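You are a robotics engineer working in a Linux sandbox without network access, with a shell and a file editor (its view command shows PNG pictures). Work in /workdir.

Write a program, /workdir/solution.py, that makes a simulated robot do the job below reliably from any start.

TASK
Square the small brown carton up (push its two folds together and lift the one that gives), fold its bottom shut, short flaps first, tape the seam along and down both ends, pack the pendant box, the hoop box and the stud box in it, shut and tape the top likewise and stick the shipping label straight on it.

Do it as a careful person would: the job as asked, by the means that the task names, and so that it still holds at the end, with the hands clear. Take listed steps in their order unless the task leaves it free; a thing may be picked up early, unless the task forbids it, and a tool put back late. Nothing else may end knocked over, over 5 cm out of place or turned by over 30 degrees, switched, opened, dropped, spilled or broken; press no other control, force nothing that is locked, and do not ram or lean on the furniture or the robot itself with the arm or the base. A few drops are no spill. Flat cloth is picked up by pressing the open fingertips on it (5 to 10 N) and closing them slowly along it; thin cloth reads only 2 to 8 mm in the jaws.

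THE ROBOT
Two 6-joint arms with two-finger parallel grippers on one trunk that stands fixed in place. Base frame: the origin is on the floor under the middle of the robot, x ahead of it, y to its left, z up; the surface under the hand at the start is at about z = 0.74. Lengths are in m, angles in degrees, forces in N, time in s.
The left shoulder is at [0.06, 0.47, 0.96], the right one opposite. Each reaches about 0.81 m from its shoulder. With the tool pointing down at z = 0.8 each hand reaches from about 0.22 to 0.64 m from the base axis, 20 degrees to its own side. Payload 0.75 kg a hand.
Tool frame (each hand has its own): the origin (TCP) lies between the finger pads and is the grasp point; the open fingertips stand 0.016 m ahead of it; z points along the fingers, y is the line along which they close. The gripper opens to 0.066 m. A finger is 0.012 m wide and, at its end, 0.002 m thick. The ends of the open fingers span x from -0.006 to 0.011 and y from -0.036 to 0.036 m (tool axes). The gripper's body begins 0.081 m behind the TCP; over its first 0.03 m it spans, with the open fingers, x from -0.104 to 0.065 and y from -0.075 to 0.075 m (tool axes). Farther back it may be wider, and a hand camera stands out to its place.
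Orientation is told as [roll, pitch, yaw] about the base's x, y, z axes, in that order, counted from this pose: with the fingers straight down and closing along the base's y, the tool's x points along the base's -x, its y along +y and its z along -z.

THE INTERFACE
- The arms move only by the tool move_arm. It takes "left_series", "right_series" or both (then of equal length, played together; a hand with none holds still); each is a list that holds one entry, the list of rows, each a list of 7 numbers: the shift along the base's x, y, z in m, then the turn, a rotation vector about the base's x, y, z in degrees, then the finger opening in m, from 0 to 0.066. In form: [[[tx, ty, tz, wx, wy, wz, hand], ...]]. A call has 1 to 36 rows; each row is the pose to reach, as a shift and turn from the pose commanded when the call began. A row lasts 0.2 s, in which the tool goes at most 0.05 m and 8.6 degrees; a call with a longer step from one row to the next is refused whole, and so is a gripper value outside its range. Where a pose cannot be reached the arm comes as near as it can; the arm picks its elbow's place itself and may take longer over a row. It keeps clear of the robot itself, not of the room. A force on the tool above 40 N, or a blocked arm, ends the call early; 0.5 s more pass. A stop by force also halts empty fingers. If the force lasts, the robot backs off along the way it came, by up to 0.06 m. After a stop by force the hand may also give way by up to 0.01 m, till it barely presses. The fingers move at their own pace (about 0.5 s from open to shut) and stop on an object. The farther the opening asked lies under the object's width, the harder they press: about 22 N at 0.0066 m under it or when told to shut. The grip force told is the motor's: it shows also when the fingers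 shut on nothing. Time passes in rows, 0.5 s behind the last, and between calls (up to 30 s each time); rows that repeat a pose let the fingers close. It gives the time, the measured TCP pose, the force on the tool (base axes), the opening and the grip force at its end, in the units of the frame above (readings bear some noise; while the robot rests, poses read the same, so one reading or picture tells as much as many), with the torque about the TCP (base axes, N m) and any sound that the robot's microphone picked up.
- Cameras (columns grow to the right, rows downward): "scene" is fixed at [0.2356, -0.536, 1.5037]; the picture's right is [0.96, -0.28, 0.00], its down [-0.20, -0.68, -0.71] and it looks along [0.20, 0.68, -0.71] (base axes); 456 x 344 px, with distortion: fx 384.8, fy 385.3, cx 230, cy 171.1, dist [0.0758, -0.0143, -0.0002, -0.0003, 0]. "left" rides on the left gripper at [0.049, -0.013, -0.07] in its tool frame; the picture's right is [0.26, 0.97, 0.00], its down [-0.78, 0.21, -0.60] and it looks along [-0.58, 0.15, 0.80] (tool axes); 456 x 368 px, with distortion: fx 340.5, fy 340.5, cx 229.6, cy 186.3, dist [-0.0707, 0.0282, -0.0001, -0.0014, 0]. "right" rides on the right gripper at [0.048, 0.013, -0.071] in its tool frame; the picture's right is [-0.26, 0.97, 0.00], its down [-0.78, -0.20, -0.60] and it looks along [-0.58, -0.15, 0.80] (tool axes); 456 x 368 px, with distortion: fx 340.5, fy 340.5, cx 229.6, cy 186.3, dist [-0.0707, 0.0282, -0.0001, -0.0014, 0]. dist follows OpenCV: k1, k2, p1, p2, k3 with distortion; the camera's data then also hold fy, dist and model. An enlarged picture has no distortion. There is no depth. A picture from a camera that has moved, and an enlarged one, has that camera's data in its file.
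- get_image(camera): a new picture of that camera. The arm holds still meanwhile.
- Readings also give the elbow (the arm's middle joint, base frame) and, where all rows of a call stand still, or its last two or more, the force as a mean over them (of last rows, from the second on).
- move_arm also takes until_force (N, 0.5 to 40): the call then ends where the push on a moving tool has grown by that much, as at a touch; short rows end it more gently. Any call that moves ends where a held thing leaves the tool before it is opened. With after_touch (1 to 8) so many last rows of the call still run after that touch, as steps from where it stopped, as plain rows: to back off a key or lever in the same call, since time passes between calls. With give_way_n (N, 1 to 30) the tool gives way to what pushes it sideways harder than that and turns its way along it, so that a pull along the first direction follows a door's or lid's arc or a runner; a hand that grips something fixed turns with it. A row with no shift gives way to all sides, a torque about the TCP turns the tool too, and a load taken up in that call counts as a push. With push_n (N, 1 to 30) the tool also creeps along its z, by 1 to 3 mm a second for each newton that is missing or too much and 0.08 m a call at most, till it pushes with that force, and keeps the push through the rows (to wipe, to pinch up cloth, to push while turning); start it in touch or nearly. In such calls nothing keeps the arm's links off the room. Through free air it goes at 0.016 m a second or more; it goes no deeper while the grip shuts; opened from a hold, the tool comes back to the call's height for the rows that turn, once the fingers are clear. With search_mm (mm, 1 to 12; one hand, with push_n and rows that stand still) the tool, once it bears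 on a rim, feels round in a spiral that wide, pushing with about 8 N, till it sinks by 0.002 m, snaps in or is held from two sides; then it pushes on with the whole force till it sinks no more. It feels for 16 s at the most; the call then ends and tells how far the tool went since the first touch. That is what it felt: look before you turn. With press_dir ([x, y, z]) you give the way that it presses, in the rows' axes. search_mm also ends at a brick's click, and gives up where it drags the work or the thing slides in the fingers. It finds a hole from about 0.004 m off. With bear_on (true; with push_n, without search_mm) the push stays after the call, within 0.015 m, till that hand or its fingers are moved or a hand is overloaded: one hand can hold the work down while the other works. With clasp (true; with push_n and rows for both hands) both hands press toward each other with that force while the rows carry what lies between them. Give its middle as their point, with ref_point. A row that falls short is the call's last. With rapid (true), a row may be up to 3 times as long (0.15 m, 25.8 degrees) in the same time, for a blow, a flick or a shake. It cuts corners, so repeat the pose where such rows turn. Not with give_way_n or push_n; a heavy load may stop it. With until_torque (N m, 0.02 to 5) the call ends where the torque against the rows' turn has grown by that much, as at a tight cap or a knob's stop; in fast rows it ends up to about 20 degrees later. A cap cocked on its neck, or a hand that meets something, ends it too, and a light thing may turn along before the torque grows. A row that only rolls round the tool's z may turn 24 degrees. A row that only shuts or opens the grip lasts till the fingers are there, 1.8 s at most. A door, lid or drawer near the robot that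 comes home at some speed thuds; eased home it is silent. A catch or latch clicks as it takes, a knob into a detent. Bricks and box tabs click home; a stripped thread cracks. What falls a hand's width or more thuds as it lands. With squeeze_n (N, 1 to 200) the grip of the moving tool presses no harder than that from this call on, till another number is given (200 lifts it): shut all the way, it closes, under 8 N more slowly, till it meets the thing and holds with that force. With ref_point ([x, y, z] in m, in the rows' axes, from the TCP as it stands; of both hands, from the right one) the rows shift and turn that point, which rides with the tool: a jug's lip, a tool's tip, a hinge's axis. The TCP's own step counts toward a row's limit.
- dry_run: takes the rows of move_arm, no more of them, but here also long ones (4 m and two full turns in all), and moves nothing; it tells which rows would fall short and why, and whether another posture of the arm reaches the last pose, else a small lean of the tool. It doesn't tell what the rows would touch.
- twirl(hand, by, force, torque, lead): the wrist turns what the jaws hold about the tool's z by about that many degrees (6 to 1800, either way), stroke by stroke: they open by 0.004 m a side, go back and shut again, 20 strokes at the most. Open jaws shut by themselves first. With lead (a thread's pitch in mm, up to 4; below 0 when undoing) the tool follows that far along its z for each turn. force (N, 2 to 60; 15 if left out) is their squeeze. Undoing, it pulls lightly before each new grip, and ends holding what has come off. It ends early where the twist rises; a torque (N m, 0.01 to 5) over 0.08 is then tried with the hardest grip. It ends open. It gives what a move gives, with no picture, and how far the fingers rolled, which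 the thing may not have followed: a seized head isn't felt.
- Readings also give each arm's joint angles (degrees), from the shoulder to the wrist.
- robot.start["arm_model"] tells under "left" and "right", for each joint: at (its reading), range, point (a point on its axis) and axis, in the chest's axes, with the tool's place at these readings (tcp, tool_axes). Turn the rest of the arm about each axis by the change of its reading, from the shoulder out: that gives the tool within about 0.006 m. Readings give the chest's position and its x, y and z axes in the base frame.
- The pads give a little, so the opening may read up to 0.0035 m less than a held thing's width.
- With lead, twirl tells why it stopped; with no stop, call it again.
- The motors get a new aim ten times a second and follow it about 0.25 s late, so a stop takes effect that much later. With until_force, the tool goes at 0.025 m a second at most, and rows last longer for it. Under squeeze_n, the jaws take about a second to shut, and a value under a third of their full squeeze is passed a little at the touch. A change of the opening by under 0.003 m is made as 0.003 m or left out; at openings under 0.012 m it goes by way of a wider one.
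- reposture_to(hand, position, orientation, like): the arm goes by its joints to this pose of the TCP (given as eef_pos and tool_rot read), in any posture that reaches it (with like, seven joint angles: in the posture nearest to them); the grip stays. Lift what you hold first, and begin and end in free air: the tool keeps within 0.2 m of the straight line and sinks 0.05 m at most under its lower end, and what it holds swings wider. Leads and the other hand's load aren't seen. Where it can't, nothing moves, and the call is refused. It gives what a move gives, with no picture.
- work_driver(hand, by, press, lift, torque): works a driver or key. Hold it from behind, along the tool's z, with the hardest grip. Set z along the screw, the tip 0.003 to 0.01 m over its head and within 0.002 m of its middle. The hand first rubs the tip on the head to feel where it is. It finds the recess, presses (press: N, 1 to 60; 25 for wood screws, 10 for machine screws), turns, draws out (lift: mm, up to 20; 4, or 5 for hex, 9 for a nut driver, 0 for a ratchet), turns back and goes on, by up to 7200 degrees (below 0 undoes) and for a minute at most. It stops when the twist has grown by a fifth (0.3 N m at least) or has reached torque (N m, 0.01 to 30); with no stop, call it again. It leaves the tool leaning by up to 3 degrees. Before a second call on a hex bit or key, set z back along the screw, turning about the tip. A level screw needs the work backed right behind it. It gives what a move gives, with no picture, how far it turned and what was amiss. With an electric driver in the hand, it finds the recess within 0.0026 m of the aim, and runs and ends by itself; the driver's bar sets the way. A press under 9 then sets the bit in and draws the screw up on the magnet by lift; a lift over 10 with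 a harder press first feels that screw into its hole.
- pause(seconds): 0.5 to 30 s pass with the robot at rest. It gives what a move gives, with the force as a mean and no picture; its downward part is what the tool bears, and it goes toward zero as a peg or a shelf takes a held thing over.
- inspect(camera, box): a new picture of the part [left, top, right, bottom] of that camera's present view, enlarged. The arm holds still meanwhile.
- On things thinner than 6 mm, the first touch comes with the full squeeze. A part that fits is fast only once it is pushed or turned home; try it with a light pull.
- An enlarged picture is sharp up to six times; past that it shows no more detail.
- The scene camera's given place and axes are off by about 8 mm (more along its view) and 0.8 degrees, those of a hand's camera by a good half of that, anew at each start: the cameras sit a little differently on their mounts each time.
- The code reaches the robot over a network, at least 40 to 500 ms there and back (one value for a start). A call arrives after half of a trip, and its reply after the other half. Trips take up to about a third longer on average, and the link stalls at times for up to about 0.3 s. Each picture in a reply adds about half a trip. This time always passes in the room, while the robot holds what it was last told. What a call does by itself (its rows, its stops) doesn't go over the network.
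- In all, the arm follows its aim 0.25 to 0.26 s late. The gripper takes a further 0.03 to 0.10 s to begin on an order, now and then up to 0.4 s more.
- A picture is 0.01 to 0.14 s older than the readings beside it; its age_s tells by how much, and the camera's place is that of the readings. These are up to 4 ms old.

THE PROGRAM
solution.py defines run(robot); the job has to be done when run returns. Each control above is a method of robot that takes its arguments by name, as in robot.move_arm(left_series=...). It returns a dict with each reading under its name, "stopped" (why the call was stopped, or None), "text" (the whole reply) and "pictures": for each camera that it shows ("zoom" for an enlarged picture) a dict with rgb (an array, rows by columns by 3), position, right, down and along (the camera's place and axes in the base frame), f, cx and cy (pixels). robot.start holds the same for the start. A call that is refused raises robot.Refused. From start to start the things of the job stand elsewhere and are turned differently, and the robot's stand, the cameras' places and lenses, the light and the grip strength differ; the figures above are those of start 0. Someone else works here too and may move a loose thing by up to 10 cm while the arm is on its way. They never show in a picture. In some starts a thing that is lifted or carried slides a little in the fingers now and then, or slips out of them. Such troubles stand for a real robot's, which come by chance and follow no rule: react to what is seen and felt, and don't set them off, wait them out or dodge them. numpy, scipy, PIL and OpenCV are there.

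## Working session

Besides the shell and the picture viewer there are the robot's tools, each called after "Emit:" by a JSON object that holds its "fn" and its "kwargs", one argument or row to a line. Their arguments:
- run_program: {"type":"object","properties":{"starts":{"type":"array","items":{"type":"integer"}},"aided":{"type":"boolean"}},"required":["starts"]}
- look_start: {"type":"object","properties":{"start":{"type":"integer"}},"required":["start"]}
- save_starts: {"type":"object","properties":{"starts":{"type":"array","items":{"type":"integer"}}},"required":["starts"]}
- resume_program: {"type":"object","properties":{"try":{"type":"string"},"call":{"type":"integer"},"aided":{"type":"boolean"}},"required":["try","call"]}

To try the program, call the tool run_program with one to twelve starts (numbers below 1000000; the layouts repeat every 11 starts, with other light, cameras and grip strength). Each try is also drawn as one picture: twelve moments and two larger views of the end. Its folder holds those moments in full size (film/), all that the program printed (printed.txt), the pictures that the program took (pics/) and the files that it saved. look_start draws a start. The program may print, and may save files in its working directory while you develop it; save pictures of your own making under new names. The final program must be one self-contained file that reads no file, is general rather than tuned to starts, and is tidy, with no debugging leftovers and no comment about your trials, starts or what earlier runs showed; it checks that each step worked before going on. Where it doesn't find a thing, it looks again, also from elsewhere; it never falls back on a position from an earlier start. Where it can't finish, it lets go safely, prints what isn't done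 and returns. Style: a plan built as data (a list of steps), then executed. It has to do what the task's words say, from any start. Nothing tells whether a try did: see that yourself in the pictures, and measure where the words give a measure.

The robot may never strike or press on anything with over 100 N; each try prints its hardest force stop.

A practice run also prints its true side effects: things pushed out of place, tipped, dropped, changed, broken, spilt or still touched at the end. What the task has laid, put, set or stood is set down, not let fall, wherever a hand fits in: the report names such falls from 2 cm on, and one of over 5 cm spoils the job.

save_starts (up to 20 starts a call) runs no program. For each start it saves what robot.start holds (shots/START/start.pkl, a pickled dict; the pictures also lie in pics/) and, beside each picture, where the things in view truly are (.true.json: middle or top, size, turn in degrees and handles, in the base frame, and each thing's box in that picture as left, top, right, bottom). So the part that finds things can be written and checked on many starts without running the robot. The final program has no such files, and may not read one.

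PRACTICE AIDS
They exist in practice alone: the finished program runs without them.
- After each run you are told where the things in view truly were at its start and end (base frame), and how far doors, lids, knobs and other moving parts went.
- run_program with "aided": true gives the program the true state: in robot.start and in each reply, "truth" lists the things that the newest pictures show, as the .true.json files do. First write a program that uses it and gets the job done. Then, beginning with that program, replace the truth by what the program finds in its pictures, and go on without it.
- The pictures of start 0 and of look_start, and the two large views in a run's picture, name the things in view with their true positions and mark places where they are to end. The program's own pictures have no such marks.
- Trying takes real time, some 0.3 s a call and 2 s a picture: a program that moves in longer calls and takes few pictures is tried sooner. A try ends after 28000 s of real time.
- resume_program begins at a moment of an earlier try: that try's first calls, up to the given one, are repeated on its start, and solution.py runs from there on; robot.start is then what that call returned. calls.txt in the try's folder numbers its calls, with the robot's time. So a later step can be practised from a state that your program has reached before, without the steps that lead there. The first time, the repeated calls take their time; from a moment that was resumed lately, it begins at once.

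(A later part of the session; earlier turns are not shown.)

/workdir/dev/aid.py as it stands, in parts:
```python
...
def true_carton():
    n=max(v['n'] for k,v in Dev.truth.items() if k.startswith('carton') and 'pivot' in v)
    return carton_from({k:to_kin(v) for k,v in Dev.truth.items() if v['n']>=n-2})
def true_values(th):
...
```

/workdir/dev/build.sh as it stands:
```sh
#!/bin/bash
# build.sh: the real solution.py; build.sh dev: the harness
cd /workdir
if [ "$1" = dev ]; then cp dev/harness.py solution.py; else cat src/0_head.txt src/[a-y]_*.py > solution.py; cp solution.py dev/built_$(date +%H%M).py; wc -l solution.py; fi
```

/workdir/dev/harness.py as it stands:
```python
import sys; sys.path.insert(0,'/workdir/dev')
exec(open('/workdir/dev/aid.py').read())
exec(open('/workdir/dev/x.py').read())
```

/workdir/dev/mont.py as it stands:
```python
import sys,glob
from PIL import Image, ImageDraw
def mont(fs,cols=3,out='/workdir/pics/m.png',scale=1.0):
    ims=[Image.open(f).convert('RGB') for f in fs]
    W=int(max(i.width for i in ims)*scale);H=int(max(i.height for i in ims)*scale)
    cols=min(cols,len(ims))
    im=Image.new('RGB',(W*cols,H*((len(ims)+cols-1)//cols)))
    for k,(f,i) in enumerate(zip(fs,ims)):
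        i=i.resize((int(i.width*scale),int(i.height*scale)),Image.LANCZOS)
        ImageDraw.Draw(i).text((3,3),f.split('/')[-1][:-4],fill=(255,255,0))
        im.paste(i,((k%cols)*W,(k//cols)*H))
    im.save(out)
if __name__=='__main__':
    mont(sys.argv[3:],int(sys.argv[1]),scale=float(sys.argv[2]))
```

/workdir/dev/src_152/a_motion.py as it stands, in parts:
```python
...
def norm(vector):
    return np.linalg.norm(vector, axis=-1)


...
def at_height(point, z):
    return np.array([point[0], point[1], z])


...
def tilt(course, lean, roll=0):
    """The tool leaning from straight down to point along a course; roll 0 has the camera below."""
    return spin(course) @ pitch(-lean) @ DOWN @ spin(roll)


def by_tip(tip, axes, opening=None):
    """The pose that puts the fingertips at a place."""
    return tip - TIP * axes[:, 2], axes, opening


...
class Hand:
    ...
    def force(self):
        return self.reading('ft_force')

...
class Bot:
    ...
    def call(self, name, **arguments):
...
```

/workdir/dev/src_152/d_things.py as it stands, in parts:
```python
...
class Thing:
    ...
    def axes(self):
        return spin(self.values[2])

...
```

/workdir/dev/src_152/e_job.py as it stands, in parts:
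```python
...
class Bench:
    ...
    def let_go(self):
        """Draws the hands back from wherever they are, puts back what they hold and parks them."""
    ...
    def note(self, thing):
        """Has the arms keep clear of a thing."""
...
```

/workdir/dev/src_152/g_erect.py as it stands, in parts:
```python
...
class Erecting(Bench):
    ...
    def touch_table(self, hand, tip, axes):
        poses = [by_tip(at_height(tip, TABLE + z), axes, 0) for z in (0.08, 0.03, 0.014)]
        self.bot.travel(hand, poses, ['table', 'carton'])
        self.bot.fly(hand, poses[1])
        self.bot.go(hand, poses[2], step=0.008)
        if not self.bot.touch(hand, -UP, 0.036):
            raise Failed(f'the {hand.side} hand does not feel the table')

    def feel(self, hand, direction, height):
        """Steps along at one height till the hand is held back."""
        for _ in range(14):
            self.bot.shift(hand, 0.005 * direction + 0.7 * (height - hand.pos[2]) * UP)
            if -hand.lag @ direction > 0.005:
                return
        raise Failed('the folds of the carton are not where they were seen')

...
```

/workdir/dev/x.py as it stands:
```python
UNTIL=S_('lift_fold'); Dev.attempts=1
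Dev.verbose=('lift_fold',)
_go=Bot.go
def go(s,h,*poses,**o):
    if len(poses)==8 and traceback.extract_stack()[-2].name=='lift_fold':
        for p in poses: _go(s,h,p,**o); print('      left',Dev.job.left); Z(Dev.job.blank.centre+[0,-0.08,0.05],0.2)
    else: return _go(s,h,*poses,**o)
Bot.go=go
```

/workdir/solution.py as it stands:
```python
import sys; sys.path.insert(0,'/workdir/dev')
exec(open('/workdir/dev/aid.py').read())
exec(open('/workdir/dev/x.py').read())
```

```bash
cd /workdir && cp dev/solution_155.py solution.py; for s in 1071 1019; do sed -n '/== 3 /,$p' runs/157_start$s/log.txt | cut -c1-220; echo; done; C=runs/157_start1071/pics; python3 dev/mont.py 4 0.85 $(ls $C/*zoom.png | sort -t/ -k4 -n | tail -8)
```

```text
== 3 ('slide_blank',) done: call 198 t 347 rss 165
 202 touch_:58 l [0.325 0.157 0.785] lag [0 1 0] F [ 0 -1  4] w 0.0000 | c [ 0.312 -0.041  0.746] yaw -94 phi 2 
 204 touch_:59 l [0.325 0.156 0.768] lag [ 0  0 -1] F [ 0 -2  3] w 0.0000 | c [ 0.312 -0.041  0.746] yaw -94 phi 2 
 210 touch(5) l [0.324 0.157 0.757] lag [-1  0  3] F [-7  9 16] w 0.0000 | c [ 0.312 -0.041  0.746] yaw -94 phi 2 
 215 touch_:58 r [ 0.298 -0.245  0.783] lag [-2 -3 -2] F [1 1 3] w 0.0000 | c [ 0.312 -0.041  0.746] yaw -94 phi 2 
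 217 touch_:59 r [ 0.299 -0.243  0.77 ] lag [-1  0  0] F [ 0 -1  3] w 0.0000 | c [ 0.312 -0.041  0.746] yaw -94 phi 2 
 224 touch(6) r [ 0.299 -0.242  0.757] lag [-1  1  6] F [-10 -11  20] w 0.0000 | c [ 0.312 -0.041  0.746] yaw -94 phi 2 
 226 lift_f:82 r [ 0.299 -0.241  0.766] lag [-1  1  3] F [ 2  1 -5] w 0.0000 | c [ 0.312 -0.041  0.746] yaw -94 phi 2 
 234 feel(7) r [ 0.304 -0.214  0.759] lag [ 1 -6 -2] F [ -6 -12   3] w 0.0000 | c [ 0.313 -0.032  0.747] yaw -94 phi 2 
 236 lift_f:90 r [ 0.304 -0.208  0.775] lag [  0 -11  -5] F [ -2 -12  -5] w 0.0000 | c [ 0.316 -0.027  0.755] yaw -95 tip 3 phi 2 
      left l [0.332 0.159 0.757] lag [7 3 3] F [-4 10 15] w 0.0000
 239 lift_f:90 r [ 0.312 -0.205  0.805] lag [  6 -14  -1] F [  1 -12  -4] w 0.0000 | c [ 0.32  -0.025  0.77 ] yaw -94 tip 8 phi 2 
      left l [0.333 0.161 0.757] lag [8 4 3] F [-4  9 15] w 0.0000
 242 lift_f:90 r [ 0.311 -0.2    0.824] lag [  6 -19  -4] F [ -4 -19  -2] w 0.0000 | c [ 0.321 -0.021  0.78 ] yaw -94 tip 11 phi 2 
      left l [0.335 0.163 0.757] lag [10  7  3] F [-4 12 16] w 0.0000
 245 lift_f:90 r [ 0.315 -0.192  0.846] lag [  9 -24  -4] F [ -4 -24   1] w 0.0000 | c [ 0.324 -0.015  0.792] yaw -94 tip 15 phi 2 
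      left l [0.338 0.166 0.757] lag [12 10  3] F [-2 13 18] w 0.0000
 248 lift_f:90 r [ 0.323 -0.183  0.863] lag [ 16 -30  -3] F [ -4 -30   6] w 0.0000 | c [ 0.33  -0.008  0.801] yaw -93 tip 18 phi 2 
      left l [0.341 0.17  0.757] lag [16 14  3] F [-2 17 20] w 0.0000
 251 lift_f:90 r [ 0.336 -0.172  0.883] lag [ 28 -37   3] F [ -5 -38  12] w 0.0000 | c [ 0.338 -0.001  0.811] yaw -91 tip 22 phi 2 
      left l [0.343 0.174 0.757] lag [18 18  2] F [-3 21 22] w 0.0000
   # 254 stopped in row 2 (right hand): the force on the tool passed its limit at 44 N (the readings are from after the stop); the commande
STOP 254 ('lift_fold',) Failed('stopped in row 2 (right hand): the force on the tool passed its limit at 44 N (the readings are from after the stop); the  g:90 a:318 a:297
  c [0.34 0.   0.81] yaw -91 tip 22 phi 2 

== 3 ('slide_blank',) done: call 187 t 303 rss 185
 191 touch_:58 l [0.319 0.171 0.784] lag [ 0  4 -2] F [ 0 -2  3] w 0.0000 | c [ 0.332 -0.03   0.746] yaw -87 phi 2 
 193 touch_:59 l [0.319 0.172 0.767] lag [ 0  4 -2] F [-2  2  3] w 0.0000 | c [ 0.332 -0.03   0.746] yaw -87 phi 2 
 199 touch(5) l [0.321 0.167 0.757] lag [2 0 3] F [-10  11  14] w 0.0000 | c [ 0.332 -0.03   0.746] yaw -87 phi 2 
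 204 touch_:58 r [ 0.342 -0.23   0.787] lag [-4  1  2] F [1 2 3] w 0.0000 | c [ 0.332 -0.03   0.746] yaw -87 phi 2 
 206 touch_:59 r [ 0.341 -0.233  0.766] lag [-4 -2 -4] F [-4 -2  3] w 0.0000 | c [ 0.332 -0.03   0.746] yaw -87 phi 2 
 211 touch(4) r [ 0.343 -0.233  0.756] lag [-3 -2 -1] F [-8 -6 15] w 0.0000 | c [ 0.332 -0.03   0.746] yaw -87 phi 2 
 213 lift_f:82 r [ 0.344 -0.233  0.758] lag [-1 -2 -3] F [ 1  1 -6] w 0.0000 | c [ 0.332 -0.03   0.746] yaw -87 phi 2 
 221 feel(7) r [ 0.349 -0.202  0.76 ] lag [ 6 -6 -4] F [-6 -8  3] w 0.0000 | c [ 0.332 -0.019  0.746] yaw -86 phi 2 
 223 lift_f:90 r [ 0.357 -0.201  0.774] lag [ 10 -16  -7] F [-1 -9 -4] w 0.0000 | c [ 0.336 -0.019  0.752] yaw -85 tip 2 phi 2 
      left l [0.322 0.166 0.757] lag [ 3 -1  3] F [-6  8 15] w 0.0000
 226 lift_f:90 r [ 0.36  -0.197  0.801] lag [ 13 -18  -5] F [ 0 -9 -5] w 0.0000 | c [ 0.337 -0.016  0.766] yaw -85 tip 2 phi 13 
      left l [0.322 0.167 0.757] lag [ 3 -1  3] F [-6  9 15] w 0.0000
 229 lift_f:90 r [ 0.361 -0.185  0.827] lag [ 15 -16  -3] F [  0 -10  -3] w 0.0000 | c [ 0.336 -0.01   0.78 ] yaw -84 phi 29 
      left l [0.322 0.166 0.757] lag [ 4 -1  3] F [-6 10 14] w 0.0000
 232 lift_f:90 r [ 0.362 -0.171  0.85 ] lag [ 17 -15   0] F [  0 -10   1] w 0.0000 | c [ 0.336 -0.003  0.791] yaw -85 phi 39 
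      left l [0.322 0.167 0.757] lag [ 4 -1  3] F [-6 10 13] w 0.0000
 235 lift_f:90 r [ 0.36  -0.153  0.869] lag [ 16 -12   2] F [ 0 -8  1] w 0.0000 | c [0.335 0.006 0.801] yaw -85 phi 50 
      left l [0.322 0.166 0.757] lag [ 4 -1  3] F [-7 10 15] w 0.0000
 238 lift_f:90 r [ 0.357 -0.131  0.886] lag [13 -7  5] F [-1 -7  0] w 0.0000 | c [0.334 0.018 0.809] yaw -84 phi 61 
      left l [0.322 0.166 0.757] lag [ 4 -1  3] F [-6  9 15] w 0.0000
 241 lift_f:90 r [ 0.358 -0.11   0.896] lag [16 -8  4] F [ -4 -10   8] w 0.0000 | c [0.333 0.028 0.814] yaw -85 phi 70 
      left l [0.322 0.166 0.757] lag [ 4 -1  3] F [-5  9 14] w 0.0000
 244 lift_f:90 r [ 0.355 -0.089  0.902] lag [15 -4  6] F [ -4 -10  10] w 0.0000 | c [0.332 0.039 0.818] yaw -84 phi 79 
      left l [0.322 0.166 0.757] lag [ 4 -1  3] F [-6  9 14] w 0.0000
 247 lift_f:91 r [ 0.362 -0.186  0.825] lag [ 16 -17  -4] F [ 3 -9  8] w 0.0000 | c [ 0.336 -0.012  0.778] yaw -85 phi 28 
 249 lift_f:92 r [ 0.356 -0.242  0.847] lag [ 5 -3 -3] F [ 7  4 -3] w 0.0000 | c [ 0.336 -0.013  0.778] yaw -85 phi 27 
  f20 carton sr q0.63 [0.328 0.051] [-85, 29] err [-2, -2, 0, 2] 8s
== 4 ('lift_fold',) done: call 253 t 369 rss 169
END t 369
```

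View /workdir/pics/m.png

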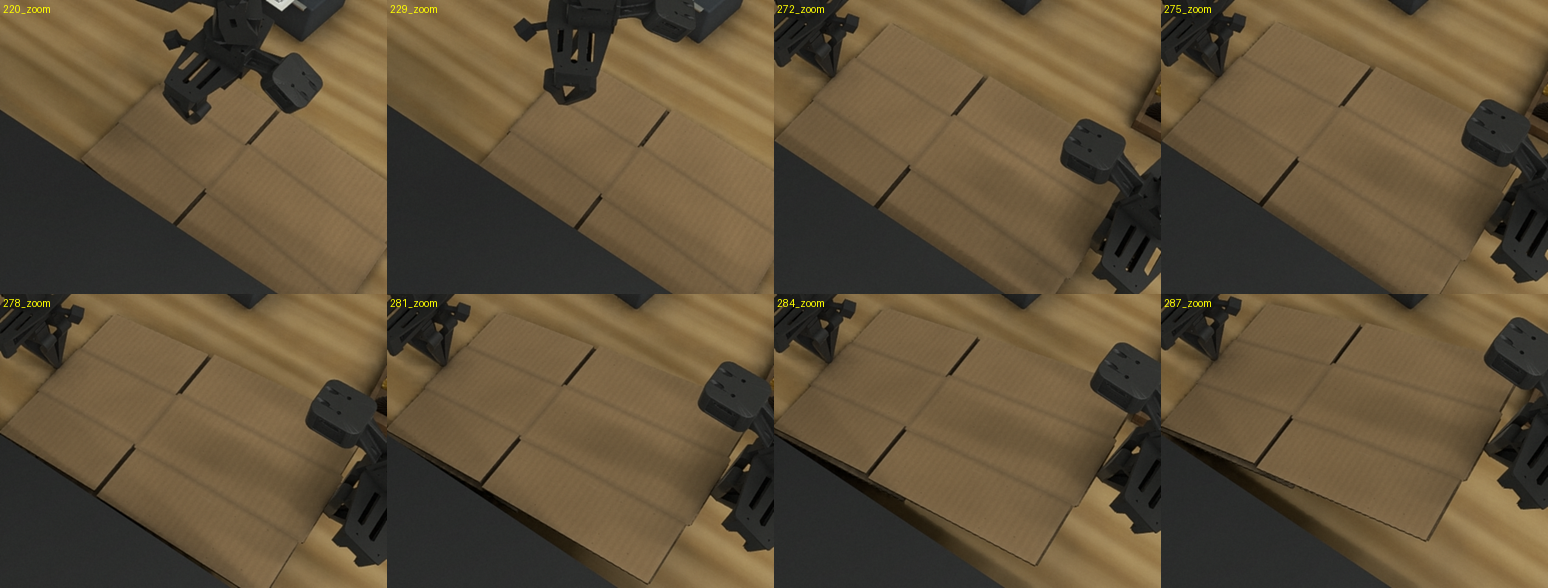

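```bash
cd /workdir && grep -n -E "^(CARD|TIP|TABLE|HALF|FLAP|LONG_RIM)|CARD *=|TIP *=" src/*.py | cut -c1-200; sed -n '/    def touch(/,/^$/p' src/a_motion.py; sed -n '/^def frame/,/^# ---/p' src/a_motion.py; for f in $(grep -l -E "feel\(" runs/*/log.txt); do grep -E "touch\(.*\) r|feel\(|lift_f:.*phi [0-9]+" $f | head -3 | cut -c1-120 | sed "s|^|$(echo $f | cut -d/ -f2) |"; done | head -40
```

```text
src/a_motion.py:15:TABLE = 0.74
src/a_motion.py:19:TIP = 0.016                         # the fingertips stand this far ahead of the TCP
src/d_things.py:5:HALF_LONG, HALF_WIDE, CARD = 0.1, 0.075, 0.004      # the carton's inside, and its card
src/d_things.py:6:LONG_RIM, SHORT_RIM, FLAP = 0.0457, 0.0418, 0.076   # the hinges' distance from the middle, and the flaps' length
    def touch(self, hand, direction, distance):
        """Steps along a direction till something stands in the way."""
        push = -hand.force @ direction
        for _ in range(int(distance / 0.003)):
            before = hand.pos
            self.shift(hand, 0.003 * direction)
            push, earlier = -hand.force @ direction, push
            if (hand.pos - before) @ direction < 0.0006 and push > earlier + 3:
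                return True
        return False
def frame(z, x):
    z = unit(z)
    x = unit(x - z * (x @ z))
    return np.column_stack([x, np.cross(z, x), z])


def tilt(course, lean, roll=0):
    """The tool leaning from straight down to point along a course; roll 0 has the camera below."""
    return spin(course) @ pitch(-lean) @ DOWN @ spin(roll)


def by_tip(tip, axes, opening=None):
    """The pose that puts the fingertips at a place."""
    return tip - TIP * axes[:, 2], axes, opening


# ---------------------------------------------------------------- arms
142_start1030  250 feel(9) r [ 0.345 -0.157  0.797] lag [ 3 -6 -2] F [-6 -9  3] w 0.0659 | c [ 0.335 -0.016  0.767] yaw -86 phi 18 
146_start1030  306 touch(5) r [ 0.321 -0.235  0.756] lag [-3 -2  2] F [-11 -10  20] w 0.0000 | c [ 0.325 -0.034  0.75 ] yaw -90 phi 5 
146_start1030  308 lift_f:82 r [ 0.323 -0.236  0.761] lag [-2 -2 -1] F [ 3  0 -6] w 0.0000 | c [ 0.325 -0.034  0.75 ] yaw -90 phi 5 
146_start1030  316 feel(7) r [ 0.327 -0.204  0.76 ] lag [ 2 -6 -3] F [-5 -7  4] w 0.0000 | c [ 0.325 -0.019  0.753] yaw -90 tip 2 phi 
157_start1019  211 touch(4) r [ 0.343 -0.233  0.756] lag [-3 -2 -1] F [-8 -6 15] w 0.0000 | c [ 0.332 -0.03   0.746] yaw -87 phi 2 
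157_start1019  213 lift_f:82 r [ 0.344 -0.233  0.758] lag [-1 -2 -3] F [ 1  1 -6] w 0.0000 | c [ 0.332 -0.03   0.746] yaw -87 phi 2 
157_start1019  221 feel(7) r [ 0.349 -0.202  0.76 ] lag [ 6 -6 -4] F [-6 -8  3] w 0.0000 | c [ 0.332 -0.019  0.746] yaw -86 phi 2 
157_start1071  224 touch(6) r [ 0.299 -0.242  0.757] lag [-1  1  6] F [-10 -11  20] w 0.0000 | c [ 0.312 -0.041  0.746] yaw -94 phi 2 
157_start1071  226 lift_f:82 r [ 0.299 -0.241  0.766] lag [-1  1  3] F [ 2  1 -5] w 0.0000 | c [ 0.312 -0.041  0.746] yaw -94 phi 2 
157_start1071  234 feel(7) r [ 0.304 -0.214  0.759] lag [ 1 -6 -2] F [ -6 -12   3] w 0.0000 | c [ 0.313 -0.032  0.747] yaw -94 phi 2 
```

```bash
cd /workdir && cat > dev/lf.py <<'E'
UNTIL=S_('lift_fold'); Dev.attempts=1
def attempt(self,lean,up,rlean=15):
    bot,left,right,blank=self.bot,self.left,self.right,self.blank
    bot.call('get_image',camera='scene'); blank.values=true_values(blank); self.note(blank)
    yaw,u=blank.values[2],blank.axes[:,0]
    self.touch_table(left,blank.centre-0.112*u,tilt(yaw,lean,180))
    self.touch_table(right,blank.centre+0.27*u,tilt(yaw+180,rlean))
    z0=right.pos[2]; height=z0+up
    bot.go(right,(at_height(right.p,height),))
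    self.feel(right,-u,height); z1=right.pos[2]
    hinge=right.pos+TIP*right.R[:,2]-0.015*u-arc(2,u,2*HALF_WIDE)
    def at(rise): return by_tip(hinge+arc(rise,u,2*HALF_WIDE)+np.clip((rise-35)/30,0,1)*(0.009*u-0.003*UP),tilt(yaw+180,rlean+rise/4))
    span=lambda:norm(right.pos+TIP*right.rot[:,2]-left.pos-TIP*left.rot[:,2])
    s0=span(); true_lean=lambda h:np.degrees(np.arccos(-h.rot[2,2]))
    l0,r0=true_lean(left),true_lean(right)
    bot.go(right,*map(at,(10,20,30)),step=0.01)
    C(f'TRY lean {lean} ({l0:.1f}) up {up*1000:.1f} got {1000*(z1-z0):.1f} rlean {r0:.1f} span {1000*(span()-s0):.1f} F {right.force.round()}')
    phi=true_carton()[2]
    bot.go(right,*map(at,(20,10,4)),step=0.02); bot.fly(right,(right.p+0.04*u+0.03*UP,)); bot.fly(left,(left.p-0.02*u+0.04*UP,))
    C('   after')
    return true_carton()[2]>2.6
def lift_fold(self):
    for c in COMBOS:
        if attempt(self,*c): break
Job.lift_fold=lift_fold
E
cat > dev/x.py <<'E'
exec(open('/workdir/dev/lf.py').read())
COMBOS=[(19,.003),(19,.005),(19,.0065),(19,.008),(19,.0095),(19,.011)]
E
dev/build.sh dev
```

```text
(no output)
```

Emit:
{"fn": "resume_program", "kwargs": {
  "try": "157_start1071",
  "call": 198,
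  "aided": true
}}

```text
start 1071: the program ran to its end; ended at 426 s after 67 calls; force stops 0; side effects: none; picture: runs/158_start1071/film.png
truly, at the start (base frame, m): pendant box middle [0.44, 0.081, 0.757], turned 13.0 degrees; small brown carton inside top [0.391, 0.392, 0.818], turned -127.0 degrees; hoop box middle [0.287, -0.03, 0.757], turned 49.0 degrees; stud box middle [0.482, -0.109, 0.757], turned 145.0 degrees; shipping label middle [0.594, 0.053, 0.815], turned -101.0 degrees; small brown carton left bottom flap middle [0.374, 0.436, 0.748], turned to 0.0 degrees (shut 90.0, open 0.0); small brown carton front bottom flap middle [0.356, 0.418, 0.742], turned to 0.0 degrees (shut 90.0, open 0.0); small brown carton left wall middle [0.438, 0.388, 0.748], turned to 2.0 degrees (shut 90.0, open 0.0); small brown carton back bottom flap middle [0.266, 0.298, 0.751], turned to 0.0 degrees (shut 90.0, open 0.0); small brown carton left top flap middle [0.502, 0.341, 0.748], turned to 0.0 degrees (shut 90.0, open 0.0); small brown carton back wall middle [0.334, 0.248, 0.751], turned to 178.0 degrees (shut 90.0, open 0.0); small brown carton front top flap middle [0.49, 0.318, 0.742], turned to 0.0 degrees (shut 90.0, open 0.0); small brown carton right wall middle [0.318, 0.228, 0.744], turned to 2.0 degrees (shut 90.0, open 0.0); red tape gun middle [0.404, 0.604, 0.769], turned 10.0 degrees; small brown carton back top flap middle [0.401, 0.198, 0.751], turned to 0.0 degrees (shut 90.0, open 0.0); black fan pendant middle [0.505, -0.215, 0.77], turned -90.0 degrees
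truly, at the end (base frame, m): small brown carton inside top [0.29, 0.053, 0.818], turned -96.0 degrees; shipping label middle [0.594, 0.053, 0.815], turned -101.0 degrees; small brown carton left wall middle [0.332, 0.074, 0.753], turned to 5.3 degrees (shut 90.0, open 0.0); small brown carton right wall middle [0.312, -0.126, 0.749], turned to 5.3 degrees (shut 90.0, open 0.0); small brown carton left bottom flap middle [0.252, 0.082, 0.753], turned to 0.0 degrees (shut 90.0, open 0.0); small brown carton back wall middle [0.315, -0.1, 0.759], turned to 174.7 degrees (shut 90.0, open 0.0); small brown carton left top flap middle [0.412, 0.066, 0.753], turned to 0.0 degrees (shut 90.0, open 0.0); small brown carton right top flap middle [0.392, -0.133, 0.749], turned to -0.0 degrees (shut 90.0, open 0.0); small brown carton right bottom flap middle [0.232, -0.117, 0.749], turned to -0.0 degrees (shut 90.0, open 0.0); small brown carton back top flap middle [0.398, -0.108, 0.759], turned to 0.0 degrees (shut 90.0, open 0.0); small brown carton front bottom flap middle [0.246, 0.057, 0.742], turned to 0.1 degrees (shut 90.0, open 0.0); small brown carton back bottom flap middle [0.231, -0.092, 0.759], turned to 0.0 degrees (shut 90.0, open 0.0); small brown carton front top flap middle [0.413, 0.04, 0.742], turned to 0.1 degrees (shut 90.0, open 0.0); black fan pendant middle [0.505, -0.215, 0.77], turned -90.0 degrees; gold fan pendant middle [0.541, -0.215, 0.77], turned -90.0 degrees; copper fan pendant middle [0.577, -0.215, 0.77], turned -90.0 degrees
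truly, parts that move: small brown carton left bottom flap turns from 90 (shut) to 0 (open) degrees: 0 at the start, 0 to 0 on the way, 0 at the end; small brown carton front bottom flap turns from 90 (shut) to 0 (open) degrees: 0 at the start, 0 to 0.1 on the way, 0.1 at the end; small brown carton left wall turns from 90 (shut) to 0 (open) degrees: 2 at the start, 2 to 30.2 on the way, 5.3 at the end; small brown carton back bottom flap turns from 90 (shut) to 0 (open) degrees: 0 at the start, 0 to 0 on the way, 0 at the end; small brown carton left top flap turns from 90 (shut) to 0 (open) degrees: 0 at the start, 0 to 0 on the way, 0 at the end; small brown carton back wall turns from 90 (shut) to 0 (open) degrees: 178 at the start, 149.8 to 178 on the way, 174.7 at the end; small brown carton front top flap turns from 90 (shut) to 0 (open) degrees: 0 at the start, 0 to 0.1 on the way, 0.1 at the end; small brown carton right wall turns from 90 (shut) to 0 (open) degrees: 2 at the start, 2 to 5.3 on the way, 5.3 at the end
END t 426
```

```bash
cd /workdir && cat runs/158_*/log.txt | cut -c1-200
```

```text
resumed 157_start1071/mark_03_ 0.03
 TRY lean 19 (19.5) up 3.0 got 1.1 rlean 14.5 span -1.4 F [ -3. -20.  -2.] c [ 0.321 -0.025  0.78 ] yaw -94 tip 11 phi 2 
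    after c [ 0.318 -0.032  0.746] yaw -96 phi 2 
 TRY lean 19 (19.0) up 5.0 got 4.8 rlean 14.7 span -11.3 F [ -2. -13.  -1.] c [ 0.322 -0.016  0.781] yaw -96 phi 30 
    after c [ 0.321 -0.026  0.751] yaw -96 phi 5 
== 4 ('lift_fold',) done: call 265 t 426 rss 102
END t 426
```

```bash
cd /workdir && cat > dev/x.py <<'E'
exec(open('/workdir/dev/lf.py').read())
_a=attempt
def attempt(s,*c):
    try: return _a(s,*c)
    except Failed as e:
        C(f'FAILED {c} {e}'); s.let_go()
COMBOS=[(19,.0135),(19,.012),(19,.0105),(19,.009),(19,.0075),(19,.006)]
E
```

```text
(no output)
```

Emit:
{"fn": "resume_program", "kwargs": {
  "try": "157_start1071",
  "call": 198,
  "aided": true
}}

```text
start 1071: the program ran to its end; ended at 560 s after 158 calls; force stops 0; side effects: none; picture: runs/159_start1071/film.png
truly, at the start (base frame, m): pendant box middle [0.44, 0.081, 0.757], turned 13.0 degrees; small brown carton inside top [0.391, 0.392, 0.818], turned -127.0 degrees; hoop box middle [0.287, -0.03, 0.757], turned 49.0 degrees; stud box middle [0.482, -0.109, 0.757], turned 145.0 degrees; shipping label middle [0.594, 0.053, 0.815], turned -101.0 degrees; small brown carton left bottom flap middle [0.374, 0.436, 0.748], turned to 0.0 degrees (shut 90.0, open 0.0); small brown carton front bottom flap middle [0.356, 0.418, 0.742], turned to 0.0 degrees (shut 90.0, open 0.0); small brown carton left wall middle [0.438, 0.388, 0.748], turned to 2.0 degrees (shut 90.0, open 0.0); small brown carton back bottom flap middle [0.266, 0.298, 0.751], turned to 0.0 degrees (shut 90.0, open 0.0); small brown carton left top flap middle [0.502, 0.341, 0.748], turned to 0.0 degrees (shut 90.0, open 0.0); small brown carton back wall middle [0.334, 0.248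, 0.751], turned to 178.0 degrees (shut 90.0, open 0.0); small brown carton front top flap middle [0.49, 0.318, 0.742], turned to 0.0 degrees (shut 90.0, open 0.0); small brown carton right wall middle [0.318, 0.228, 0.744], turned to 2.0 degrees (shut 90.0, open 0.0); red tape gun middle [0.404, 0.604, 0.769], turned 10.0 degrees; small brown carton back top flap middle [0.401, 0.198, 0.751], turned to 0.0 degrees (shut 90.0, open 0.0); black fan pendant middle [0.505, -0.215, 0.77], turned -90.0 degrees
truly, at the end (base frame, m): small brown carton middle [0.324, 0.04, 0.742], turned -94.0 degrees; pendant box middle [0.316, -0.382, 0.757], turned 90.0 degrees; small brown carton inside top [0.284, 0.043, 0.818], turned -94.0 degrees; shipping label middle [0.594, 0.053, 0.815], turned -101.0 degrees; small brown carton left wall middle [0.326, 0.065, 0.753], turned to 5.6 degrees (shut 90.0, open 0.0); small brown carton right wall middle [0.311, -0.135, 0.749], turned to 5.6 degrees (shut 90.0, open 0.0); small brown carton left bottom flap middle [0.246, 0.071, 0.753], turned to 0.0 degrees (shut 90.0, open 0.0); small brown carton back wall middle [0.313, -0.109, 0.76], turned to 174.4 degrees (shut 90.0, open 0.0); small brown carton left top flap middle [0.405, 0.06, 0.753], turned to 0.0 degrees (shut 90.0, open 0.0); small brown carton right top flap middle [0.391, -0.14, 0.749], turned to -0.0 degrees (shut 90.0, open 0.0); small brown carton right bottom flap middle [0.232, -0.129, 0.749], turned to 0.0 degrees (shut 90.0, open 0.0); small brown carton front bottom flap middle [0.24, 0.046, 0.742], turned to 0.1 degrees (shut 90.0, open 0.0); small brown carton back top flap middle [0.397, -0.115, 0.76], turned to 0.0 degrees (shut 90.0, open 0.0); small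 brown carton back bottom flap middle [0.23, -0.103, 0.76], turned to 0.0 degrees (shut 90.0, open 0.0); small brown carton front top flap middle [0.408, 0.034, 0.742], turned to 0.0 degrees (shut 90.0, open 0.0); black fan pendant middle [0.505, -0.215, 0.77], turned -90.0 degrees
truly, parts that move: small brown carton left bottom flap turns from 90 (shut) to 0 (open) degrees: 0 at the start, 0 to 0 on the way, 0 at the end; small brown carton front bottom flap turns from 90 (shut) to 0 (open) degrees: 0 at the start, 0 to 0.1 on the way, 0.1 at the end; small brown carton left wall turns from 90 (shut) to 0 (open) degrees: 2 at the start, 2 to 31 on the way, 5.6 at the end; small brown carton back bottom flap turns from 90 (shut) to 0 (open) degrees: 0 at the start, 0 to 0 on the way, 0 at the end; small brown carton left top flap turns from 90 (shut) to 0 (open) degrees: 0 at the start, 0 to 0 on the way, 0 at the end; small brown carton back wall turns from 90 (shut) to 0 (open) degrees: 178 at the start, 149 to 178 on the way, 174.4 at the end; small brown carton front top flap turns from 90 (shut) to 0 (open) degrees: 0 at the start, 0 to 0.1 on the way, 0 at the end; small brown carton right wall turns from 90 (shut) to 0 (open) degrees: 2 at the start, 2 to 5.6 on the way, 5.6 at the end
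END t 560
```

```bash
cd /workdir && cat runs/159_*/log.txt | cut -c1-200; cat > dev/x.py <<'E'
exec(open('/workdir/dev/lf.py').read())
COMBOS=[(23,.003),(16,.003),(13,.003),(10,.003),(7,.003)]
E
```

```text
resumed 157_start1071/mark_03_ 0.03
 FAILED (19, 0.0135) the folds of the carton are not where they were seen c [ 0.312 -0.04   0.746] yaw -94 phi 2 
 FAILED (19, 0.012) the folds of the carton are not where they were seen c [ 0.312 -0.039  0.746] yaw -94 phi 2 
 FAILED (19, 0.0105) the folds of the carton are not where they were seen c [ 0.312 -0.04   0.747] yaw -95 tip 2 phi 2 
 TRY lean 19 (18.8) up 9.0 got 6.3 rlean 14.5 span -12.4 F [ -2. -12.  -0.] c [ 0.318 -0.023  0.782] yaw -95 phi 31 
    after c [ 0.318 -0.035  0.751] yaw -95 phi 6 
== 4 ('lift_fold',) done: call 356 t 560 rss 102
END t 560
```

Emit:
{"fn": "resume_program", "kwargs": {
  "try": "157_start1071",
  "call": 198,
  "aided": true
}}

```text
start 1071: the program ran to its end; ended at 527 s after 156 calls; force stops 0; side effects: none; picture: runs/160_start1071/film.png
truly, at the start (base frame, m): pendant box middle [0.44, 0.081, 0.757], turned 13.0 degrees; small brown carton inside top [0.391, 0.392, 0.818], turned -127.0 degrees; hoop box middle [0.287, -0.03, 0.757], turned 49.0 degrees; stud box middle [0.482, -0.109, 0.757], turned 145.0 degrees; shipping label middle [0.594, 0.053, 0.815], turned -101.0 degrees; small brown carton left bottom flap middle [0.374, 0.436, 0.748], turned to 0.0 degrees (shut 90.0, open 0.0); small brown carton front bottom flap middle [0.356, 0.418, 0.742], turned to 0.0 degrees (shut 90.0, open 0.0); small brown carton left wall middle [0.438, 0.388, 0.748], turned to 2.0 degrees (shut 90.0, open 0.0); small brown carton back bottom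 flap middle [0.266, 0.298, 0.751], turned to 0.0 degrees (shut 90.0, open 0.0); small brown carton left top flap middle [0.502, 0.341, 0.748], turned to 0.0 degrees (shut 90.0, open 0.0); small brown carton back wall middle [0.334, 0.248, 0.751], turned to 178.0 degrees (shut 90.0, open 0.0); small brown carton front top flap middle [0.49, 0.318, 0.742], turned to 0.0 degrees (shut 90.0, open 0.0); small brown carton right wall middle [0.318, 0.228, 0.744], turned to 2.0 degrees (shut 90.0, open 0.0); red tape gun middle [0.404, 0.604, 0.769], turned 10.0 degrees; small brown carton back top flap middle [0.401, 0.198, 0.751], turned to 0.0 degrees (shut 90.0, open 0.0); black fan pendant middle [0.505, -0.215, 0.77], turned -90.0 degrees
truly, at the end (base frame, m): small brown carton middle [0.341, 0.056, 0.742], turned -96.0 degrees; pendant box middle [0.316, -0.382, 0.757], turned 90.0 degrees; small brown carton inside top [0.301, 0.06, 0.818], turned -96.0 degrees; shipping label middle [0.594, 0.053, 0.815], turned -101.0 degrees; small brown carton right wall middle [0.321, -0.118, 0.744], turned to 2.0 degrees (shut 90.0, open 0.0); small brown carton left wall middle [0.343, 0.081, 0.748], turned to 2.0 degrees (shut 90.0, open 0.0); small brown carton back wall middle [0.324, -0.093, 0.751], turned to 178.0 degrees (shut 90.0, open 0.0); small brown carton right top flap middle [0.4, -0.127, 0.744], turned to 0.0 degrees (shut 90.0, open 0.0); small brown carton left bottom flap middle [0.264, 0.09, 0.748], turned to 0.1 degrees (shut 90.0, open 0.0); small brown carton left top flap middle [0.423, 0.072, 0.748], turned to 0.1 degrees (shut 90.0, open 0.0); small brown carton right bottom flap middle [0.242, -0.109, 0.744], turned to 0.0 degrees (shut 90.0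, open 0.0); small brown carton back top flap middle [0.407, -0.103, 0.751], turned to 0.3 degrees (shut 90.0, open 0.0); small brown carton back bottom flap middle [0.24, -0.084, 0.751], turned to 0.3 degrees (shut 90.0, open 0.0); small brown carton front bottom flap middle [0.257, 0.065, 0.742], turned to 0.0 degrees (shut 90.0, open 0.0); small brown carton front top flap middle [0.424, 0.046, 0.742], turned to 0.0 degrees (shut 90.0, open 0.0); black fan pendant middle [0.505, -0.215, 0.77], turned -90.0 degrees
truly, parts that move: small brown carton left bottom flap turns from 90 (shut) to 0 (open) degrees: 0 at the start, 0 to 0.1 on the way, 0.1 at the end; small brown carton front bottom flap turns from 90 (shut) to 0 (open) degrees: 0 at the start, 0 to 0.1 on the way, 0 at the end; small brown carton left wall turns from 90 (shut) to 0 (open) degrees: 2 at the start, 2 to 2 on the way, 2 at the end; small brown carton back bottom flap turns from 90 (shut) to 0 (open) degrees: 0 at the start, 0 to 0.3 on the way, 0.3 at the end; small brown carton left top flap turns from 90 (shut) to 0 (open) degrees: 0 at the start, 0 to 0.1 on the way, 0.1 at the end; small brown carton back wall turns from 90 (shut) to 0 (open) degrees: 178 at the start, 178 to 178 on the way, 178 at the end; small brown carton front top flap turns from 90 (shut) to 0 (open) degrees: 0 at the start, 0 to 0.1 on the way, 0 at the end; small brown carton right wall turns from 90 (shut) to 0 (open) degrees: 2 at the start, 2 to 2 on the way, 2 at the end
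END t 527
```

```bash
cd /workdir && cat runs/160_*/log.txt | cut -c1-200
```

```text
resumed 157_start1071/mark_03_ 0.03
 TRY lean 23 (23.9) up 3.0 got 0.6 rlean 14.7 span -1.6 F [ -3. -20.  -1.] c [ 0.319 -0.029  0.78 ] yaw -94 tip 11 phi 2 
    after c [ 0.316 -0.035  0.746] yaw -96 phi 2 
 TRY lean 16 (16.4) up 3.0 got 1.4 rlean 14.3 span -1.9 F [ -4. -19.  -2.] c [ 0.323 -0.023  0.779] yaw -94 tip 11 phi 2 
    after c [ 0.321 -0.027  0.746] yaw -95 phi 2 
 TRY lean 13 (13.1) up 3.0 got 1.8 rlean 14.5 span -1.5 F [ -4. -20.  -3.] c [ 0.328 -0.01   0.777] yaw -95 tip 10 phi 2 
    after c [ 0.322 -0.025  0.746] yaw -97 phi 2 
 TRY lean 10 (9.9) up 3.0 got 1.9 rlean 14.4 span -2.1 F [ -4. -20.  -3.] c [ 0.332 -0.008  0.78 ] yaw -95 tip 11 phi 2 
    after c [ 0.328 -0.022  0.746] yaw -97 phi 2 
 TRY lean 7 (6.8) up 3.0 got 2.0 rlean 14.0 span -1.1 F [ -4. -21.  -2.] c [ 0.338 -0.004  0.777] yaw -95 tip 10 phi 2 
    after c [ 0.331 -0.019  0.746] yaw -97 phi 2 
== 4 ('lift_fold',) done: call 354 t 527 rss 102
END t 527
```

```bash
cd /workdir && cp dev/solution_155.py solution.py && C=runs/156_start1073/pics; ls $C/*.png | xargs -n1 basename | sort -n | awk -F_ '$1>585 && $1<720' | sed 's/.png//' | tr '\n' ' '; echo; python3 dev/mont.py 5 0.7 $(ls $C/*.png | sort -t/ -k4 -n | awk -F/ '{split($4,a,"_"); if (a[1]>590 && a[1]<720) print}' | head -25); sed -n '/^class Thing/,/^class Box/p' src/*.py; sed -n '/^class Carton/,$p' src/d_things.py
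```

```text
595_zoom 603_zoom 604_left 605_right 618_zoom 619_left 620_right 626_zoom 628_left 632_right 635_zoom 637_left 641_right 645_zoom 647_left 651_right 655_left 657_left 659_left 661_left 665_right 667_right 669_right 671_right 680_zoom 687_zoom 688_left 689_right 701_zoom 702_left 703_right 714_zoom 715_left 716_right 
class Thing:
    """Something to be found in pictures. Its values begin with x, y and yaw."""
    level, hue, patch = TABLE, None, None   # the height, hue and half size of a plain part round its origin
    radius, stray, masked, enough, sure = 0.09, 0.024, True, 0.4, 0.6
    spread, turns = [0.01, 0.01, 5], np.arange(0, 180, 6.0)

    def __init__(self, name):
        self.name, self.values = name, np.zeros(len(self.spread))

    @property
    def centre(self):
        return at_height(self.values, self.level)

    @property
    def axes(self):
        return spin(self.values[2])

    def facing(self, views, point):
        """The views that show a point best."""
        views = [view for view in views if view.shows(view.project(point), 15)]
        return sorted(views, key=lambda view: norm(view.project(point) - np.divide(view.size, 2)))[:6]

    def score(self, views, values):
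        score = agreement(views, self.shape(values), self.masked)
        if self.hue is not None:
            spots = np.array(list(itertools.product(*np.outer(self.patch, np.linspace(-1, 1, 7)), [0])))
            points = at_height(values, self.level) + spots @ spin(values[2]).T
            score *= min(1, 3.5 * likeness(views, points, self.hue, self.masked).mean())
        return score

    def best(self, views, values, reach, turns, step, count=2):
        views = self.facing(views, at_height(values, self.level))
        fits = [fit(views, self.shape, guess, self.spread, self.masked)
                for guess in sweep(views, self.shape, values, reach, turns, step, self.masked, count if views else 0)]
        return max([(self.score(views, found), found) for found in fits], key=lambda pair: pair[0], default=(0, values))

    def anywhere(self, views, within=2.0):
        alike = likeness(views, GRID + self.level * UP, self.hue) * (norm(GRID - at_height(self.values, 0)) < within)
        return [self.best(views, place, 0.024, self.turns, 0.004) for place in peaks(alike, 4)]

    def around(self, views):
        return self.anywhere(views, 0.17)

    def update(self, views, near=True, far=True):
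        """Seeks it where it was and, if it is not plain there, round that place; or else anywhere. Tells whether it was found."""
        if near:
            results = [self.best(views, self.values, self.stray, np.arange(-9, 10, 3.0), self.stray / 8)]
            if views and far and results[0][0] < self.sure:
                results += [(score - 0.08, values) for score, values in self.around(views)]
        else:
            results = self.anywhere(views)
        self.quality, values = max(results, key=lambda pair: pair[0], default=(0, None))
        if self.quality >= self.enough:
            self.values = values
        return self.quality >= self.enough


class Box(Thing):
class Carton(Thing):
    """The carton on end: x, y and yaw, the angle of its corners, and how far the four upper flaps are folded."""
    radius, stray, enough, sure, spread = 0.17, 0.048, 0.28, 0.45, [0.01, 0.01, 5, 4, 6, 6, 6, 6]
    legs = True     # the lower flaps are still open, and it stands on them
    taped = 0       # the length of the upper seam that is taped, from its right end on

    @property
    def middle(self):
        return at_height(self.values, TABLE + LONG_RIM + (FLAP if self.legs else CARD / 2))

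    @property
    def level(self):
        return self.middle[2] + SHORT_RIM

    @property
    def folds(self):
        return self.values[4:]

    def shape(self, values):
        folds, tape = values[4:], []
        if self.taped:
            folds = np.where(folds > 75, 90, folds)
            tape = [slab(HALF_LONG + CARD - np.array([self.taped, 0]), (-0.024, 0.024), LONG_RIM + np.array([0.002, 0.0025]))]
        return placed(carton_solids(values[3], folds, self.legs) + tape, at_height(values, self.middle[2]), spin(values[2]))

    def around(self, views):
        return [self.best(views, self.values, 0.12, np.arange(-36, 37, 4.0), 0.006, 3)]

    def anywhere(self, views):
        return [self.best(views, self.values, 0.2, np.arange(-90, 90, 5.0), 0.008, 4)]

    def recognise(self, views, states):
        """Finds which of several states the flaps are in, and how far the long ones are folded."""
        fits = [self.best(views, np.r_[self.values[:4], folds], self.stray, np.arange(-9, 10, 3.0), self.stray / 8)
                for folds in states]
        self.values = max(fits, key=lambda pair: pair[0])[1]
        if 15 < self.folds[2] < 75:
            self.taped = 0
            for k in (2, 3):
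                self.read_fold(views, k, 0, 70)

    def read_fold(self, views, k, low, high, trust=0):
        """Finds how far a flap is folded, between two bounds. With trust, only plain edges overrule what is expected."""
        def shown(angle):
            self.values[4 + k] = angle
            solids = self.shape(self.values)
            edges = sum((trace(view, solids, 0.0025, True, [4 + k])[4] - 0.3).sum() for view in views)
            return edges + trust * (abs(angle - expected) < 8)

        self.values, expected = self.values.copy(), self.folds[k]
        self.values[4 + k] = max(np.arange(low, high + 1, 2.5), key=shown)


def table_edge(wood):
    """How far ahead of the robot the table begins, given a map of where wood shows."""
    profile = np.percentile(wood[:45, 40:200], 70, axis=1)
    return GRID[np.flatnonzero(profile < 0.5 * np.median(profile[-8:])).max(initial=0), 0, 0]


def bare_up_to(wood, near, right, left):
    """How far ahead a strip of the table is bare."""
    x, y = GRID[:, 0, 0], GRID[0, :, 1]
    taken = (cv2.medianBlur(wood.astype(np.float32), 5)[:, (y > right) & (y < left)] < 0.25).sum(1) > 3
    return x[taken & (x > near)].min(initial=x[-1])
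```

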